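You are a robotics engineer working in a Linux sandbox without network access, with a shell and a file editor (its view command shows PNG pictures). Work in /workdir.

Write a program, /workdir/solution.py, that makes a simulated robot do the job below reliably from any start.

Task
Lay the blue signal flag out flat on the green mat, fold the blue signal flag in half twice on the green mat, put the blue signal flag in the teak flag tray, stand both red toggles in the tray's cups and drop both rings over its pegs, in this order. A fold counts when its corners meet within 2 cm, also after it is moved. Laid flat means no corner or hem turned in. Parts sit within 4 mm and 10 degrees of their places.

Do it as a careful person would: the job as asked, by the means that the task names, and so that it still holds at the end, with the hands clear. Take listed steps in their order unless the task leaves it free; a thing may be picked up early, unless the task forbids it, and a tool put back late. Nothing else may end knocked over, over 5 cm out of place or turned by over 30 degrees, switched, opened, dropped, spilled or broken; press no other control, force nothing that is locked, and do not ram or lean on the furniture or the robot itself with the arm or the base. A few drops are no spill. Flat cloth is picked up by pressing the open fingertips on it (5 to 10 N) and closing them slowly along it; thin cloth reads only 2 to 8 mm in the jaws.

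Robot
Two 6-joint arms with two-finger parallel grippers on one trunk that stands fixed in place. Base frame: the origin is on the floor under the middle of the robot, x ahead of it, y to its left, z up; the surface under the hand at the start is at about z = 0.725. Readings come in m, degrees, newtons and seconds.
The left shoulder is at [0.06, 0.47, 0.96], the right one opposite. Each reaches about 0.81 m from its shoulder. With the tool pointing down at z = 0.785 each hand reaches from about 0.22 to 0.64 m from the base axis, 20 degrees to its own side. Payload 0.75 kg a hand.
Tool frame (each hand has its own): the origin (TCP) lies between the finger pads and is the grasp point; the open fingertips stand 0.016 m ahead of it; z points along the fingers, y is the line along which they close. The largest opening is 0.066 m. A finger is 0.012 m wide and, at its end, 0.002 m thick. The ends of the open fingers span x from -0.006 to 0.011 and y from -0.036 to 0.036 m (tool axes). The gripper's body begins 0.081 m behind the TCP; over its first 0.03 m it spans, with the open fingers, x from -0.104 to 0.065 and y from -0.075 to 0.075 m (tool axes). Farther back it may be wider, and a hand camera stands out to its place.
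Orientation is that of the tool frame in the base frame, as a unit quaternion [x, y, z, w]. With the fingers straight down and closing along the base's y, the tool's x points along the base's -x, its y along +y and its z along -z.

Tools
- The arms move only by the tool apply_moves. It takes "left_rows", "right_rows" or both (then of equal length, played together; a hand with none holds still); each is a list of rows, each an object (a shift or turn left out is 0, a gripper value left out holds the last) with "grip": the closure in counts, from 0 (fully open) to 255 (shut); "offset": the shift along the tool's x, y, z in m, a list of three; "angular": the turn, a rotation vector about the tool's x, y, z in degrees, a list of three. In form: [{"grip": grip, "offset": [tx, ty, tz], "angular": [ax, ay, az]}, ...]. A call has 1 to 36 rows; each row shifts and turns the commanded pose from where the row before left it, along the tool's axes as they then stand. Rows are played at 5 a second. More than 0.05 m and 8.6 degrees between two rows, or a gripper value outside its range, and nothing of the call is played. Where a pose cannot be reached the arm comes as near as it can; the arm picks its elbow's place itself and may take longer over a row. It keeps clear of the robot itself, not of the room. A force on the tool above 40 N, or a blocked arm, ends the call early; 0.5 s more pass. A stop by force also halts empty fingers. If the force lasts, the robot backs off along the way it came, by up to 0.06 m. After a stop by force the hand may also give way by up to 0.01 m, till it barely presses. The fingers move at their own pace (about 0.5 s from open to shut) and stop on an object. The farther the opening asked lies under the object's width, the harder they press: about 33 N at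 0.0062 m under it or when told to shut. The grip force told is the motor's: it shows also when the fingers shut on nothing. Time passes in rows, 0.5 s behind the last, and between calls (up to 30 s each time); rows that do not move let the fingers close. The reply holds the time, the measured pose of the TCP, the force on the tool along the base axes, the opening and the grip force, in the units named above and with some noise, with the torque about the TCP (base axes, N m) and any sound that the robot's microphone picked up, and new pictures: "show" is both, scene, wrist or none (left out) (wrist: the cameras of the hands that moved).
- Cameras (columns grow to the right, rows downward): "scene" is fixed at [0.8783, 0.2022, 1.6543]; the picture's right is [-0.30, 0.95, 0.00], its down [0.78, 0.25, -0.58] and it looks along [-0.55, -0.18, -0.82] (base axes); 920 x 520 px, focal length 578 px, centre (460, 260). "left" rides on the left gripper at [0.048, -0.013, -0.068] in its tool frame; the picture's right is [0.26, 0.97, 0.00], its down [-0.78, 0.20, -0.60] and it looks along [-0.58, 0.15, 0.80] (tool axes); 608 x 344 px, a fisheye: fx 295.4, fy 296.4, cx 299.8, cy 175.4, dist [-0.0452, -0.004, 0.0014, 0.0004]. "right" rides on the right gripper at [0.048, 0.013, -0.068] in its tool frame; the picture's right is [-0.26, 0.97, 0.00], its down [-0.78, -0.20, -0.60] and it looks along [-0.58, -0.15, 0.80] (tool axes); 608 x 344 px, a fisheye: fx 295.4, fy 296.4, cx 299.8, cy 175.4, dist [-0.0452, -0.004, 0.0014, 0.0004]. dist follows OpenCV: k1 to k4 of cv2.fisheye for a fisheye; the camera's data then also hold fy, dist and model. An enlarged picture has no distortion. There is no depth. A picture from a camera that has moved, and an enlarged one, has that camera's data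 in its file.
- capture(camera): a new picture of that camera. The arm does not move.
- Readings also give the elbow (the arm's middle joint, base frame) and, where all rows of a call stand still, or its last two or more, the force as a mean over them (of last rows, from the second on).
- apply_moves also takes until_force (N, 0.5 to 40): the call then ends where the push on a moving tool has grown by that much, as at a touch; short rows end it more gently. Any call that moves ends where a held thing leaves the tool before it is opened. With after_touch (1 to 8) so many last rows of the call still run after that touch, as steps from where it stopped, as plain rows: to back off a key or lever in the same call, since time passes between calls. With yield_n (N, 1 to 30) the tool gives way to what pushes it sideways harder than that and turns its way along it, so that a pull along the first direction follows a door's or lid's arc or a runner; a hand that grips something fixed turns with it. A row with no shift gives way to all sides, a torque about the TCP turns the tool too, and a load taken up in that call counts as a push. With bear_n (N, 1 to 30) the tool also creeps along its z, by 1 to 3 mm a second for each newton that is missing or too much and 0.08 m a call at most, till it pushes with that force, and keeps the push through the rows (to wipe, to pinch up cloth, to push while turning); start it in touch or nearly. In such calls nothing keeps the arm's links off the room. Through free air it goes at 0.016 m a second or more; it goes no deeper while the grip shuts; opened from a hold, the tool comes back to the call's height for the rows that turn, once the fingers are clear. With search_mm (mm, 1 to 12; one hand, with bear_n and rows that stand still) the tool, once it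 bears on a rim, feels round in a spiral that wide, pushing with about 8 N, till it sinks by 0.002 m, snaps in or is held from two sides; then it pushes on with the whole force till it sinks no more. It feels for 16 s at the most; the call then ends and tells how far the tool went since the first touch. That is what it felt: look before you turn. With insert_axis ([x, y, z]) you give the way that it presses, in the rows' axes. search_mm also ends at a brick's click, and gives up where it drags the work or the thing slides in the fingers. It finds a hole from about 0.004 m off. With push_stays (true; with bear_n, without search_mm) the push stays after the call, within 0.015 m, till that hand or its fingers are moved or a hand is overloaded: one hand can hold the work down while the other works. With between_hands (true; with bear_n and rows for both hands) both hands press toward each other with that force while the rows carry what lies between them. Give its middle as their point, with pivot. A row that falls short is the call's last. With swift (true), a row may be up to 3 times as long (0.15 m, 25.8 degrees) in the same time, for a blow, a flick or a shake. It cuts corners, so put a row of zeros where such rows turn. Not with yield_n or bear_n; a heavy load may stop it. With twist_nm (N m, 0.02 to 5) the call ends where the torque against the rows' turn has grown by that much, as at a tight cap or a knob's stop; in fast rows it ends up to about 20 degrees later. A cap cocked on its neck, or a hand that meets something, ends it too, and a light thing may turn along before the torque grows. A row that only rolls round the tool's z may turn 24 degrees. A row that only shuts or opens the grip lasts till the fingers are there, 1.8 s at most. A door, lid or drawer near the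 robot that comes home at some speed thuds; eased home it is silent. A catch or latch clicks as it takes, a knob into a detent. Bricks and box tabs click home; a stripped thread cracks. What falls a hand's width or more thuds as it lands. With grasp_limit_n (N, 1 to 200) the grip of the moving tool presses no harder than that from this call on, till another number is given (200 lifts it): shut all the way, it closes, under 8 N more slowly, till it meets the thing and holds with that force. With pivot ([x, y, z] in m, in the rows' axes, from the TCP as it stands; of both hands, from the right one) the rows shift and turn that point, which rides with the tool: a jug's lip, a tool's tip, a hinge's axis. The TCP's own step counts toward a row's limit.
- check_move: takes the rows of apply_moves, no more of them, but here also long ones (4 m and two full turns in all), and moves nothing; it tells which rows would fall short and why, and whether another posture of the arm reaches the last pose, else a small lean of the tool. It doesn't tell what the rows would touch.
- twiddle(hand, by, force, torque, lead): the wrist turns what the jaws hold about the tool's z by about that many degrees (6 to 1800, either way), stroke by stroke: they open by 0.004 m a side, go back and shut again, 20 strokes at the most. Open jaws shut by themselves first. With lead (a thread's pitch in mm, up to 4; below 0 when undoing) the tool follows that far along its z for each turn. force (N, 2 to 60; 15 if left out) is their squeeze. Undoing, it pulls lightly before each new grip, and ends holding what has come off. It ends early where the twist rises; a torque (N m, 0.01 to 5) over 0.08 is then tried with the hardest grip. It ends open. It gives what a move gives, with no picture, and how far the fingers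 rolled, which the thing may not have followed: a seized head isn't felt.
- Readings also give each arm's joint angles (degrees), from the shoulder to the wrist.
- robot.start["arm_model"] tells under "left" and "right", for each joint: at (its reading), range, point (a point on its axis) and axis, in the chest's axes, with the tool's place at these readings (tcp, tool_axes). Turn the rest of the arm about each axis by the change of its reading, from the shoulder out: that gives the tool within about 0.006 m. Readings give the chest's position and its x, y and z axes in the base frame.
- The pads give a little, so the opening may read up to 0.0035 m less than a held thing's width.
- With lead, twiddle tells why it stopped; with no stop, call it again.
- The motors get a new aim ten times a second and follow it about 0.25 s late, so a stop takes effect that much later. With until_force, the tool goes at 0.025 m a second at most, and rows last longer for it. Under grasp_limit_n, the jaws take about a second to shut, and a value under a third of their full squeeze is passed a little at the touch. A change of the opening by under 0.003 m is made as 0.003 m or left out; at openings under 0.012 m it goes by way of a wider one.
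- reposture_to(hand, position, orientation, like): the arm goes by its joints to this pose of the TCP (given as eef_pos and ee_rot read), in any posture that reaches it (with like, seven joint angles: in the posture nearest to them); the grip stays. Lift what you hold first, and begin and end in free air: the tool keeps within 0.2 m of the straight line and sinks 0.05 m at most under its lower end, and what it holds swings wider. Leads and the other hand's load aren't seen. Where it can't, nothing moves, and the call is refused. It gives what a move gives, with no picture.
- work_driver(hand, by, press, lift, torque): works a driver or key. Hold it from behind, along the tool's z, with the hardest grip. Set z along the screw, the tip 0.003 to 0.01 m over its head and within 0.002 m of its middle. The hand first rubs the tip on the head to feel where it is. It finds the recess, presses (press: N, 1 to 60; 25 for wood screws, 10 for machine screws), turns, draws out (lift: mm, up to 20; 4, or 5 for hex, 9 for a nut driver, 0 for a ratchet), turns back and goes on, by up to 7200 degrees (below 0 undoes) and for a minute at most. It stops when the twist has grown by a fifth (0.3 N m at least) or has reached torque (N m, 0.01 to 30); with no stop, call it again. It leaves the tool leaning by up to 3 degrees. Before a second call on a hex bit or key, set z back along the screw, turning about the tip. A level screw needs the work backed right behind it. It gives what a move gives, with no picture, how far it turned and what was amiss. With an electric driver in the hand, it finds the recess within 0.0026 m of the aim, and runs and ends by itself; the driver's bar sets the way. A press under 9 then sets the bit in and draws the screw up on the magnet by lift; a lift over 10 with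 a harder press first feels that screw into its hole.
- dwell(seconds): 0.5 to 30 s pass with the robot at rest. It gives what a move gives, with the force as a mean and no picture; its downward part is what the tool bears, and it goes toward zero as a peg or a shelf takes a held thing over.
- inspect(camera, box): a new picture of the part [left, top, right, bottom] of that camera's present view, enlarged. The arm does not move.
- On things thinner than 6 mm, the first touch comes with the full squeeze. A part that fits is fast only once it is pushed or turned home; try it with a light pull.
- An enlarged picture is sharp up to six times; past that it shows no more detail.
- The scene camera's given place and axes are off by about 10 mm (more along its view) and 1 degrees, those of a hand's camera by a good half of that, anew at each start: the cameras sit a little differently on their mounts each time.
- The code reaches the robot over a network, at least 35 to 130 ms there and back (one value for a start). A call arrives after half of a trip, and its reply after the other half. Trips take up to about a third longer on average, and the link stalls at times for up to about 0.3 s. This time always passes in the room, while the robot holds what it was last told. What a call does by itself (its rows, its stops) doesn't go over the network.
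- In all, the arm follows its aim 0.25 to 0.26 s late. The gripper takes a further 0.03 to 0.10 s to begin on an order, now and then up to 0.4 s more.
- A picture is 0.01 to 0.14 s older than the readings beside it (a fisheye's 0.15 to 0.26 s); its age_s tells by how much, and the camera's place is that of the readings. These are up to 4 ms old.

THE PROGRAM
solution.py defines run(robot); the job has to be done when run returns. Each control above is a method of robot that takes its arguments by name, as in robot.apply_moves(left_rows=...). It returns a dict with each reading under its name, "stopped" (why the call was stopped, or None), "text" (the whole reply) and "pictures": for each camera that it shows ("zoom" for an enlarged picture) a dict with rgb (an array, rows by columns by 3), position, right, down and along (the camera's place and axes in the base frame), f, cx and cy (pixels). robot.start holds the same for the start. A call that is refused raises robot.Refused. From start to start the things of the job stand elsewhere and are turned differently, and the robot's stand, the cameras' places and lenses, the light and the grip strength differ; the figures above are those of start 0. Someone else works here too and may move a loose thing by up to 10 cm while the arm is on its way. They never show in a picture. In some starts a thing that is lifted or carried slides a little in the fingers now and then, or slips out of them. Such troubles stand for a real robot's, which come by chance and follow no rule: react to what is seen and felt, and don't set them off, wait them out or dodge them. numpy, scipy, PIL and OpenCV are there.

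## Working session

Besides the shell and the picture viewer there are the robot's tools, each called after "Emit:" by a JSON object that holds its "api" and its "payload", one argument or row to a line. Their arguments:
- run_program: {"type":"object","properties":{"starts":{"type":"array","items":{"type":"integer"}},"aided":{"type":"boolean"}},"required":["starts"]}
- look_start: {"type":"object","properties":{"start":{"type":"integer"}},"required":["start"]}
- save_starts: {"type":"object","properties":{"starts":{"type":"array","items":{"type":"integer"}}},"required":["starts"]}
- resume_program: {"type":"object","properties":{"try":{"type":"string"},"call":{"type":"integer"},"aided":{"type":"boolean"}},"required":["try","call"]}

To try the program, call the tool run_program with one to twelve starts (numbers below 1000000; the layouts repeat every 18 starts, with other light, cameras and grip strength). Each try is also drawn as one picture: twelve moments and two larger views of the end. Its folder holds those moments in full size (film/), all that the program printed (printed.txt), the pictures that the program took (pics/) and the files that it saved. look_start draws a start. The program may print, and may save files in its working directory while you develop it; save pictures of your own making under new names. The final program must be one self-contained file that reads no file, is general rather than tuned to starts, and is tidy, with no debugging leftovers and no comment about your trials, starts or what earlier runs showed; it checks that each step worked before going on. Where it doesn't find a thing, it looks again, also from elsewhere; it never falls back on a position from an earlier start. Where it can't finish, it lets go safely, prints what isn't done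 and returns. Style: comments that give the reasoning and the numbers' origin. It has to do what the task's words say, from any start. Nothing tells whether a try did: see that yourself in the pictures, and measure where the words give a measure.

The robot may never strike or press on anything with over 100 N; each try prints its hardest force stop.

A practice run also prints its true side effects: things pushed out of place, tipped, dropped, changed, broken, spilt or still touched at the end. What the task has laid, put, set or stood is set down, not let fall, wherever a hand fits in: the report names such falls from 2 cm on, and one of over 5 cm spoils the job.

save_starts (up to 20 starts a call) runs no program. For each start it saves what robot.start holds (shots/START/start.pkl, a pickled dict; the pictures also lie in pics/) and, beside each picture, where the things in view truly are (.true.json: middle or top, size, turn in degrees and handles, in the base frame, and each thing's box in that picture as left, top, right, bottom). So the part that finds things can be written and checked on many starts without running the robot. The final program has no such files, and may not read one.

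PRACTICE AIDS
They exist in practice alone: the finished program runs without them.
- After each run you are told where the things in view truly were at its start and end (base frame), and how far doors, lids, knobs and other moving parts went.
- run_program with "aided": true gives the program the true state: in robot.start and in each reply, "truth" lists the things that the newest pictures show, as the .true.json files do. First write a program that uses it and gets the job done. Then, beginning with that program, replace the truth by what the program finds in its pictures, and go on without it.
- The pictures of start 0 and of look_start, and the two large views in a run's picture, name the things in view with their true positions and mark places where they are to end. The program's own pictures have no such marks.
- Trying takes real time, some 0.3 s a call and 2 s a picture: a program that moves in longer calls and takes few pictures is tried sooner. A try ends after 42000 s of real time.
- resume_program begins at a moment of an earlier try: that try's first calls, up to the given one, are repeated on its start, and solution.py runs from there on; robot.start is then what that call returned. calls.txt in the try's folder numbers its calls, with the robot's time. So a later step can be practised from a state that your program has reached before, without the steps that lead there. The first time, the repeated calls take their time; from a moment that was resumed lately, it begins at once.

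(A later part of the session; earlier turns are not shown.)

View /workdir/dev/m.png

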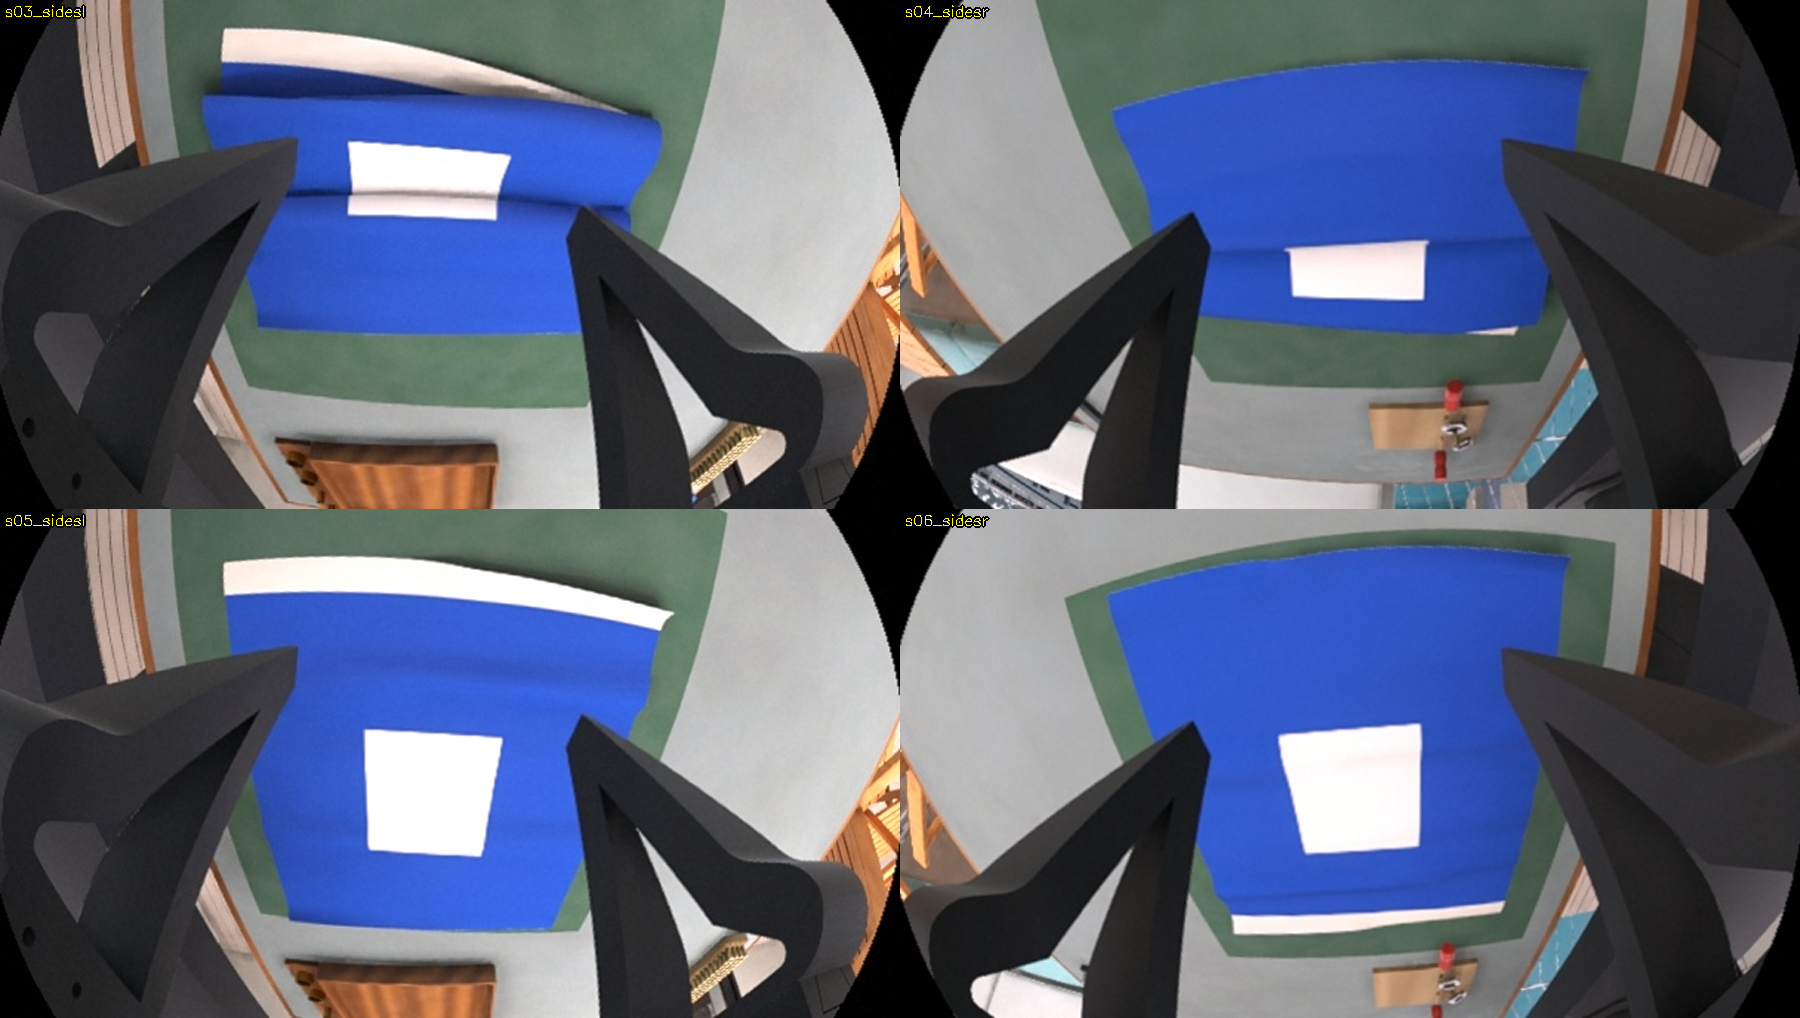

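```bash
cd /workdir; wc -l src/*.py dev/devtools.py dev/g1.py; cat src/00_head.py src/10_geom.py
```

```text
    18 src/00_head.py
   229 src/10_geom.py
   276 src/20_arm.py
    37 src/25_clear.py
   187 src/30_calib.py
   112 src/40_touch.py
   115 src/45_flag_sight.py
    93 src/46_tray_sight.py
   169 src/47_part_sight.py
    93 src/50_tray.py
   113 src/60_flag.py
   213 src/65_fold.py
   253 src/70_parts.py
   120 dev/devtools.py
    94 dev/g1.py
  2122 total
"""Spread and fold the signal flag, stow it in the tray, then stow toggles and rings."""
import itertools

import cv2
import numpy as np
from scipy import ndimage
from scipy.optimize import least_squares
from scipy.spatial.transform import Rotation

TABLE = 0.725                      # height of the table top, from the job sheet
MAT = np.array([0.38, 0.46])       # the green mat, measured: depth and width
TIP = 0.016                        # the fingertips stand this far ahead of the TCP
JAW = 0.066                        # largest opening
UP = np.array([0.0, 0.0, 1.0])


class Trouble(Exception):
    """A step did not work and the program has no further way to try it."""
# ---------------------------------------------------------------- geometry

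def unit(v):
    v = np.asarray(v, float)
    return v / (np.linalg.norm(v, axis=-1, keepdims=True) + 1e-12)


def turn(rotvec):
    return cv2.Rodrigues(np.asarray(rotvec, float))[0]


def rotvec(R):
    return Rotation.from_matrix(R).as_rotvec()


def frame(R, p):
    T = np.eye(4)
    T[:3, :3], T[:3, 3] = R, p
    return T


def inverse(T):
    return frame(T[:3, :3].T, -T[:3, :3].T @ T[:3, 3])


def apply(T, points):
    return np.asarray(points, float) @ T[:3, :3].T + T[:3, 3]


def nudge(six):
    """A small rigid motion: rotation vector, then shift."""
    return frame(turn(six[:3]), six[3:])


def shifted(T, shift):
    return frame(T[:3, :3], T[:3, 3] + shift)


def lifted(poses, height):
    return {arm: shifted(T, UP * height) for arm, T in poses.items()}


def between(A, B, s):
    """The pose a share s of the way from A to B."""
    R = A[:3, :3] @ turn(s * rotvec(A[:3, :3].T @ B[:3, :3]))
    return frame(R, (1 - s) * A[:3, 3] + s * B[:3, 3])


def heading(degrees):
    a = np.radians(degrees)
    return np.array([np.cos(a), np.sin(a), 0.0])


def bearing(v):
    return np.degrees(np.arctan2(v[1], v[0]))


def wrapped(degrees, period=360.0):
    return (degrees + period / 2) % period - period / 2


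def first_good(values, good):
    """The first of the values that is good, or else the last."""
    return next((v for v in values if good(v)), values[-1])


def at(xy, z):
    return np.array([xy[0], xy[1], z], float)


def attitude(yaw, lean=0.0, roll=0.0):
    """Tool axes for fingers that point down and lean toward the bearing yaw.

    The jaws close square to that bearing, and the hand camera looks along it.
    """
    fingers_down = np.diag([-1.0, 1.0, -1.0])
    return Rotation.from_euler("ZYX", [yaw, -lean, roll], degrees=True).as_matrix() @ fingers_down


def tips_at(point, R):
    """The tool pose that puts the middle of the fingertips on a point."""
    return frame(R, np.asarray(point, float) - TIP * R[:, 2])


def tips_of(T):
    return T[:3, 3] + TIP * T[:3, 2]


# ---------------------------------------------------------------- pictures

class View:
    """A picture with its lens and the camera's calibrated pose."""

    def __init__(self, picture, owner, joints=None):
        self.rgb = (np.asarray(picture["rgb"]) * owner.balance).astype(np.float32)
        self.focal = np.array([picture["f"], picture.get("fy", picture["f"])])
        self.centre = np.array([picture["cx"], picture["cy"]]) - 0.5
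        self.dist = picture["dist"] if picture.get("model") == "fisheye" else None
        u, _, v = np.linalg.svd(np.array([picture[k] for k in ("right", "down", "along")]).T)
        self.told = frame(u @ v, picture["position"])
        self.owner, self.joints = owner, joints
        self.place()

    def place(self):
        self.pose = self.owner.camera_pose(self.told, self.joints)
        self.eye = self.pose[:3, 3]

    def _bend(self, angle):
        return 1 + sum(k * angle ** (2 * i + 2) for i, k in enumerate(self.dist))

    def own_rays(self, pixels):
        xy = (np.asarray(pixels, float) - self.centre) / self.focal
        if self.dist is None:
            return unit(np.concatenate([xy, np.ones_like(xy[..., :1])], -1))
        angle = bent = np.linalg.norm(xy, axis=-1, keepdims=True)
        for _ in range(8):
            angle = bent / self._bend(angle)
        return np.concatenate([unit(xy) * np.sin(angle), np.cos(angle)], -1)

    def rays(self, pixels):
        return self.own_rays(pixels) @ self.pose[:3, :3].T

    def on_level(self, pixels, z):
        d = self.rays(pixels)
        return self.eye + d * (z - self.eye[2]) / np.minimum(d[..., 2:], -1e-3)

    def pixels(self, points):
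        c = apply(inverse(self.pose), points)
        if self.dist is None:
            return c[..., :2] / np.maximum(c[..., 2:], 1e-3) * self.focal + self.centre
        angle = np.arctan2(np.linalg.norm(c[..., :2], axis=-1, keepdims=True), c[..., 2:])
        return unit(c[..., :2]) * angle * self._bend(angle) * self.focal + self.centre

    def shows(self, points, margin=0):
        p = self.pixels(points)
        size = np.array(self.rgb.shape[1::-1])
        return np.all((p >= margin) & (p <= size - 1 - margin), axis=-1)


class Plan:
    """A picture redrawn as seen from straight above, on the level z."""

    def __init__(self, view, middle, half, z, step=0.001):
        self.step, self.z = step, z
        self.origin = np.asarray(middle[:2], float) - half
        n = np.round(2 * np.broadcast_to(half, 2) / step).astype(int) + 1
        grid = np.stack(np.meshgrid(np.arange(n[0]), np.arange(n[1])), -1)
        self.points = self.world(grid)
        p = view.pixels(self.points).astype(np.float32)
        self.rgb = cv2.remap(view.rgb, p[..., 0], p[..., 1], cv2.INTER_LINEAR)

    def world(self, cells):
        xy = np.asarray(cells, float) * self.step + self.origin
        return np.concatenate([xy, np.full_like(xy[..., :1], self.z)], -1)

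    def cells(self, points):
        return (np.asarray(points, float)[..., :2] - self.origin) / self.step


def sample(image, pixels):
    """Bilinear values of an image at pixel positions."""
    where = [pixels[..., 1], pixels[..., 0]]
    if image.ndim == 2:
        return ndimage.map_coordinates(image, where, order=1, mode="nearest")
    return np.stack([sample(image[..., k], pixels) for k in range(image.shape[2])], -1)


def smooth(rgb, sigma=1.0):
    return cv2.GaussianBlur(rgb.astype(np.float32), (0, 0), sigma)


def edges(grey, least):
    """Sub-pixel edge points of a smooth image, with normals toward the brighter side."""
    gx, gy = cv2.Sobel(grey, cv2.CV_32F, 1, 0) / 8, cv2.Sobel(grey, cv2.CV_32F, 0, 1) / 8
    slope = np.hypot(gx, gy)
    v, u = np.nonzero(slope > least)
    p, n, here = np.c_[u, v].astype(float), unit(np.c_[gx[v, u], gy[v, u]]), slope[v, u]
    a, b = sample(slope, p - n), sample(slope, p + n)
    crest = (here >= a) & (here > b)
    p += n * (0.5 * (a - b) / np.minimum(a + b - 2 * here, -1e-6))[:, None]
    return p[crest], n[crest]


def blobs(mask, least=1):
    """The connected parts of a mask with at least so many pixels, largest first."""
    _, labels, stats, _ = cv2.connectedComponentsWithStats(mask.astype(np.uint8))
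    area = stats[:, cv2.CC_STAT_AREA]
    return [labels == i for i in np.argsort(-area) if i > 0 and area[i] >= least]


def disc(radius):
    return cv2.getStructuringElement(cv2.MORPH_ELLIPSE, (2 * radius + 1, 2 * radius + 1))


def opened(mask, radius):
    return cv2.morphologyEx(mask.astype(np.uint8), cv2.MORPH_OPEN, disc(radius)) > 0


def closed(mask, radius):
    return cv2.morphologyEx(mask.astype(np.uint8), cv2.MORPH_CLOSE, disc(radius)) > 0


def grown(mask, radius):
    return cv2.dilate(mask.astype(np.uint8), disc(radius)) > 0


def channels(rgb):
    return np.moveaxis(np.asarray(rgb, np.float32) + 1, -1, 0)


# Colours are told by ratios of the channels, which hold under any brightness.
def is_green(rgb):
    r, g, b = channels(rgb)
    return (g > 1.15 * r) & (g > 1.08 * b) & (g > 30)


def is_blue(rgb):
    r, g, b = channels(rgb)
    return (b > 1.9 * r) & (b > 1.5 * g) & (b > 40)


def is_red(rgb):
    r, g, b = channels(rgb)
    return (r > 2.0 * g) & (r > 1.8 * b) & (g < 1.45 * b + 6) & (r > 50)


def is_wood(rgb):
    r, g, b = channels(rgb)
    return (r > 1.12 * g) & (g > 1.17 * b) & (r > 1.45 * b) & (r > 35)
```

```bash
cd /workdir; cat src/20_arm.py src/25_clear.py
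```

```text
# ---------------------------------------------------------------- arms and cameras

HAND = 0.2      # from the wrist's centre to the TCP, as in the arm model
# How far each joint trails its command through friction, measured in free air.
STICTION = np.radians([0.2, 1.0, 0.5, 0.25, 0.42, 0.35])
# The torque per radian of lead, from how far the hand gives under a known push.
STIFFNESS = np.array([200.0, 200.0, 170.0, 30.0, 45.0, 30.0])


class SceneCamera:
    name = "scene"

    def __init__(self):
        self.mount, self.balance = np.zeros(6), np.ones(3)

    def camera_pose(self, told, joints):
        return told @ nudge(self.mount)


class Arm:
    """One arm: its kinematics, its calibration and the pose last commanded.

    The readings come from the motors, so the true pose is that of joints which
    stand off by small constant angles. All callers work in true poses.
    """

    def __init__(self, name, start):
        self.name, self.side = name, 1 if name == "left" else -1
        model = start["arm_model"][name]
        self.real = [j for j, axis in enumerate(model["axis"]) if np.any(axis)]
        chest = frame(np.array(start["chest axes"]).T, start["chest position"])
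        self.axes = unit(np.array(model["axis"])[self.real] @ chest[:3, :3].T)
        self.points = apply(chest, np.array(model["point"])[self.real])
        self.zero = np.radians(model["at"])[self.real]
        self.limits = np.radians(model["range"])[self.real]
        u, _, v = np.linalg.svd(np.array(model["tool_axes"]).T)
        self.home = chest @ frame(u @ v, model["tcp"])
        self.shoulder = self.points[1]
        self.offsets, self.mount, self.balance = np.zeros(6), np.zeros(6), np.ones(3)
        self.joints = self.zero
        self.read(start)
        self.command, self.grip, self.push = self.joints, 0.0, np.zeros(3)

    def read(self, reply):
        def get(key):
            return reply[f"{self.name}_{key}"]
        self.told = frame(Rotation.from_quat(get("ee_rot")).as_matrix(), get("eef_pos"))
        # The pose is read more finely than the joint angles, so these are refined from it.
        self.joints = self.solve(self.told, np.radians(get("joint angles"))[self.real])[0]
        self.width, self.force = get("grip_width"), np.array(get("ft_force"))

    def chain(self, q):
        """Tool pose, joint axes and a point on each axis at the joint angles q."""
        T, axes, points = np.eye(4), [], []
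        for axis, point, angle in zip(self.axes, self.points, q - self.zero):
            axes.append(T[:3, :3] @ axis)
            points.append(T[:3, :3] @ point + T[:3, 3])
            R = turn(axis * angle)
            T = T @ frame(R, point - R @ point)
        return T @ self.home, np.array(axes), np.array(points)

    def solve(self, goal, q=None):
        """Joint angles for a tool pose by damped Newton steps, and whether they reach it."""
        q = np.array(self.joints if q is None else q)
        for _ in range(60):
            T, axes, points = self.chain(q)
            # The hand's length weighs turns against shifts.
            miss = np.r_[goal[:3, 3] - T[:3, 3], HAND * rotvec(goal[:3, :3] @ T[:3, :3].T)]
            if np.linalg.norm(miss) < 5e-5:
                return q, True
            J = np.c_[np.cross(axes, T[:3, 3] - points), HAND * axes].T
            step = np.linalg.solve(J.T @ J + 1e-5 * np.eye(6), J.T @ miss)
            q = np.clip(q + step * min(1, 0.3 / np.abs(step).max()), *self.limits.T)
        return q, False

    def posture(self, goal):
        """The usual joint angles (elbow up, wrist bent down) for a pose, or None."""
        azimuth = self.outward(goal[:3, 3] - HAND * goal[:3, 2])
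        roll = wrapped(bearing(goal[:3, 1]) - 90 - azimuth)
        for guess in (roll, roll - 360 * np.sign(roll)):
            q, reached = self.solve(goal, np.radians([-self.side * azimuth, 20, 100, 0, 60,
                                                      self.side * np.clip(guess, -170, 170)]))
            if reached and q[4] > 0:
                return q
        return None

    def error(self, q):
        """What turns a pose as read at the joint angles q into the true one."""
        return self.chain(q + self.offsets)[0] @ inverse(self.chain(q)[0])

    def camera_pose(self, told, joints):
        return self.error(joints) @ told @ nudge(self.mount)

    @property
    def pose(self):
        return self.chain(self.joints + self.offsets)[0]

    def outward(self, point):
        return bearing(np.asarray(point)[:2] - self.shoulder[:2])

    def stretch(self, goal):
        """Distance from shoulder to wrist; the arm is straight at 0.606 m."""
        return np.linalg.norm(goal[:3, 3] - HAND * goal[:3, 2] - self.shoulder)

    def line(self, goals, counts):
        """Joint angles (as read) along straight lines through true poses."""
        q, last, track = self.joints + self.offsets, self.pose, []
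        for goal, n in zip(goals, counts):
            for i in range(n):
                q = self.solve(between(last, goal, (i + 1) / n), q)[0]
                track.append(q - self.offsets)
            dbg('reach', self, goal, q)
            last = goal
        return track

    def bend(self, q, force):
        """The lead of each joint that makes the fingertips push with this force."""
        T, axes, points = self.chain(q)
        return np.cross(axes, tips_of(T) - points) @ force / STIFFNESS

    def commands(self, track, push):
        """Joint commands for a track: each joint is led by as much as friction holds it back.

        The push of the fingertips changes to the new one over the first rows.
        """
        lead = self.command - self.joints - self.bend(self.joints, self.push)
        last, out = self.joints, []
        for i, q in enumerate(track):
            lead = np.clip(lead + 6 * (q - last), -STICTION, STICTION)
            share = min(1, (i + 1) / min(len(track), 3))
            out.append(q + lead + self.bend(q, self.push + share * (push - self.push)))
            last = q
        self.push = push
        return out

    def reckon(self, track):
        """Correct the command, which the robot does not report, after a move in free air.

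        Pressing and stops shift it, but a joint that has just moved trails it by its stiction.
        """
        first = max(len(track) - 4, 0)
        asked, went = track[-1] - track[first], self.joints - track[first]
        moving = (np.abs(asked) > 1.5 * STICTION) | (first == 0) & (went * np.sign(asked) > 0.002)
        lead = np.clip(self.command - self.joints, -STICTION, STICTION)
        self.command = self.joints + np.where(moving, np.sign(asked) * STICTION, lead)


class Rig:
    """Both arms and the three cameras behind the robot's calls."""

    def __init__(self, robot):
        self.robot = robot
        self.left, self.right = self.arms = [Arm(n, robot.start) for n in ("left", "right")]
        self.scene = SceneCamera()
        self.reply = robot.start

    def look(self, camera, box=None):
        if box is None:
            picture = self.robot.capture(camera=camera.name)["pictures"][camera.name]
        else:
            box = [int(round(b)) for b in box]
            picture = self.robot.inspect(camera=camera.name, box=box)["pictures"]["zoom"]
        return View(picture, camera, getattr(camera, "joints", None))

    def play(self, commands, grips=None, **options):
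        """Send each arm through its list of joint commands, one row each."""
        rows = {arm: [] for arm in commands}
        for k in range(len(next(iter(commands.values())))):
            ends = {arm: (arm.chain(arm.command)[0], arm.chain(c[k])[0]) for arm, c in commands.items()}
            # A row may shift by 0.05 m and turn by 8.6 degrees; swift ones by three times that.
            scale = 3 if options.get("swift") else 1
            n = max(count_rows(A, B, 0.049 * scale, 0.148 * scale) for A, B in ends.values())
            for arm, (A, B) in ends.items():
                arm.command = commands[arm][k]
                for i in range(n):
                    step = inverse(between(A, B, i / n)) @ between(A, B, (i + 1) / n)
                    rows[arm].append({"offset": step[:3, 3].round(6).tolist(),
                                      "angular": np.degrees(rotvec(step[:3, :3])).round(4).tolist()})
                    if grips and arm in grips:
                        arm.grip = rows[arm][-1]["grip"] = float(np.clip(grips[arm][k], 0, 255))
        for first in range(0, len(rows[arm]), 36):
            part = {a.name + "_rows": r[first:first + 36] for a, r in rows.items()}
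            self.reply = self.robot.apply_moves(**part, **options)
            for arm in self.arms:
                arm.read(self.reply)
            if self.reply["stopped"]:
                dbg('log', 'STOP', self.reply['t'], self.reply['stopped'][:70])
                for arm in commands:
                    arm.command = arm.joints
                break
        return self.reply

    def run(self, tracks, rest=0, free=True, jaws=None, push=None, **options):
        """Follow joint tracks, while the jaws go evenly to the given openings."""
        count = len(next(iter(tracks.values())))
        grips = {arm: np.linspace(arm.grip, 255 * (1 - width / JAW), count + 1)[1:]
                 for arm, width in (jaws or {}).items()}
        commands = {arm: arm.commands(track, push[arm] if push else np.zeros(3))
                    for arm, track in tracks.items()}
        starts = {arm: arm.joints for arm in tracks}
        reply = self.play({arm: c + c[-1:] * rest for arm, c in commands.items()},
                          {arm: np.r_[g, [g[-1]] * rest] for arm, g in grips.items()}, **options)
        if free and not push and not reply["stopped"] and "bear_n" not in options:
            for arm, track in tracks.items():
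                arm.reckon([starts[arm]] + track)
        return reply

    def move(self, paths, speed=0.15, **options):
        """Move on straight lines through true poses, the arms in step; speed is in m/s."""
        paths = {arm: p if isinstance(p, list) else [p] for arm, p in paths.items()}
        counts = np.max([[count_rows(A, B, speed / 5, 0.13) for A, B in zip([arm.pose] + p, p)]
                         for arm, p in paths.items()], axis=0)
        return self.run({arm: arm.line(p, counts) for arm, p in paths.items()}, **options)

    def travel(self, goals, height=0.08, **options):
        """Go up till all of each hand is so far above the table, across, and down to the goals."""
        def raised(T):
            lowest = min(apply(T, BODY_POINTS)[:, 2].min(), tips_of(T)[2] - 0.033 * abs(T[2, 1]))
            return shifted(T, UP * max(0.0, TABLE + height - lowest))
        ways = {arm: [arm.pose, raised(arm.pose), raised(goal), goal] for arm, goal in goals.items()}
        postures = {arm: arm.posture(way[2]) for arm, way in ways.items()}
        if any(q is None for q in postures.values()):
            raise Trouble("a place is out of reach")
        tracks = {arm: [arm.joints] for arm in goals}
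        for leg in range(3):
            count = max(count_rows(way[leg], way[leg + 1], 0.046, 0.135) for way in ways.values())
            if all(np.allclose(way[leg], way[leg + 1], atol=0.004) for way in ways.values()) and leg != 1:
                continue
            for arm, way in ways.items():
                q = first = tracks[arm][-1] + arm.offsets
                for share in np.arange(1, count + 1) / count:
                    T = between(way[leg], way[leg + 1], share)
                    if leg == 1:
                        # The joints choose the way round, so that none of them meets its stop.
                        q = first + share * (postures[arm] - first)
                        T[:3, :3] = arm.chain(q)[0][:3, :3]
                        T[0, 3] += max(0.0, 0.015 - platform_gap(T))
                    q = arm.solve(T, q)[0]
                    tracks[arm].append(q - arm.offsets)
        return self.run({arm: track[1:] for arm, track in tracks.items()}, **options)

    def peer(self, goals, height=0.08, **options):
        """Travel to these poses and return what each hand's camera sees there."""
        # The pictures are up to 0.26 s old, so the hands rest a moment first.
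        reply = self.travel(goals, height, rest=2, show="wrist", **options)
        return {arm: View(reply["pictures"][arm.name], arm, arm.joints) for arm in goals}

    def close_up(self, camera, view, points):
        """An enlarged picture round these points; view is the camera's present whole picture."""
        pixels, size = view.pixels(np.array(points)), np.array(view.rgb.shape[1::-1])
        low, high = np.clip(pixels.min(0), 0, size - 50), np.clip(pixels.max(0), 50, size)
        return self.look(camera, np.r_[low, np.maximum(high, low + 50)])

    def home_in(self, goals, heights, force=10.0):
        """Come down over the goals by these heights; tells whether the way was free.

        Each step makes up for the last one's miss. Joints that keep turning one way
        are not held up by their stiction, so three steps end within about 1 mm.
        """
        for height in heights:
            reply = self.move(lifted(goals, height), 0.07)
            if reply["stopped"] or any(arm.force[2] > force for arm in goals):
                return False
        return True

    def hold(self, arms, rows, jaws=None, **options):
        """Stand still for so many rows, while the jaws go to the given openings."""
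        grips = {arm: np.linspace(arm.grip, 255 * (1 - width / JAW), rows + 1)[1:]
                 for arm, width in (jaws or {}).items()}
        return self.play({arm: [arm.command] * rows for arm in arms}, grips, **options)


def count_rows(A, B, shift, twist):
    """How many rows lead from one pose to another within these steps."""
    return int(np.ceil(max(np.linalg.norm(B[:3, 3] - A[:3, 3]) / shift,
                           np.linalg.norm(rotvec(A[:3, :3].T @ B[:3, :3])) / twist, 1)))
# ---------------------------------------------------------------- reach and clearance

REACH = 0.588                          # the longest stretch of an arm that still leaves it nimble
PLATFORM = np.array([0.18, 0.835])     # front and top of the robot's own platform, as pictured
# The hand as boxes (low corner, high corner) in tool axes, measured in pictures:
# rail, body and wrist, stalk, the box on it, and the camera.
HAND_BOXES = np.array([
    [[-0.028, -0.076, -0.100], [0.028, 0.076, -0.074]],
    [[-0.030, -0.028, -0.225], [0.030, 0.028, -0.074]],
    [[-0.070, -0.020, -0.140], [-0.030, 0.020, -0.100]],
    [[-0.110, -0.026, -0.138], [-0.064, 0.026, -0.094]],
    [[0.028, -0.026, -0.094], [0.063, 0.026, -0.066]]])


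def finger_points(opening):
    """Points along the edges of both fingers, which widen and thicken from tip to root."""
    return np.array([[0.0025 + sx * (0.006 + 0.022 * s), sy * (opening / 2 + t * (0.002 + 0.025 * s)),
                      TIP - 0.075 * s]
                     for s in np.linspace(0, 1, 9) for sx in (-1, 1) for sy in (-1, 1) for t in (0, 1)])


BODY_POINTS = np.array([low + share * (high - low) for low, high in HAND_BOXES
                        for share in itertools.product(np.linspace(0, 1, 4), repeat=3)])


def platform_gap(T):
    p = apply(T, BODY_POINTS)
    return np.maximum(p[:, 0] - PLATFORM[0], p[:, 2] - PLATFORM[1]).min()


def hand_gap(A, B):
    """The least distance between the bodies of two hands."""
    def one_way(T):
        p = apply(T, BODY_POINTS)[:, None]
        out = np.maximum(HAND_BOXES[:, 0] - p, p - HAND_BOXES[:, 1])
        return np.linalg.norm(np.maximum(out, 0), axis=-1).min()
    return min(one_way(inverse(A) @ B), one_way(inverse(B) @ A))
```

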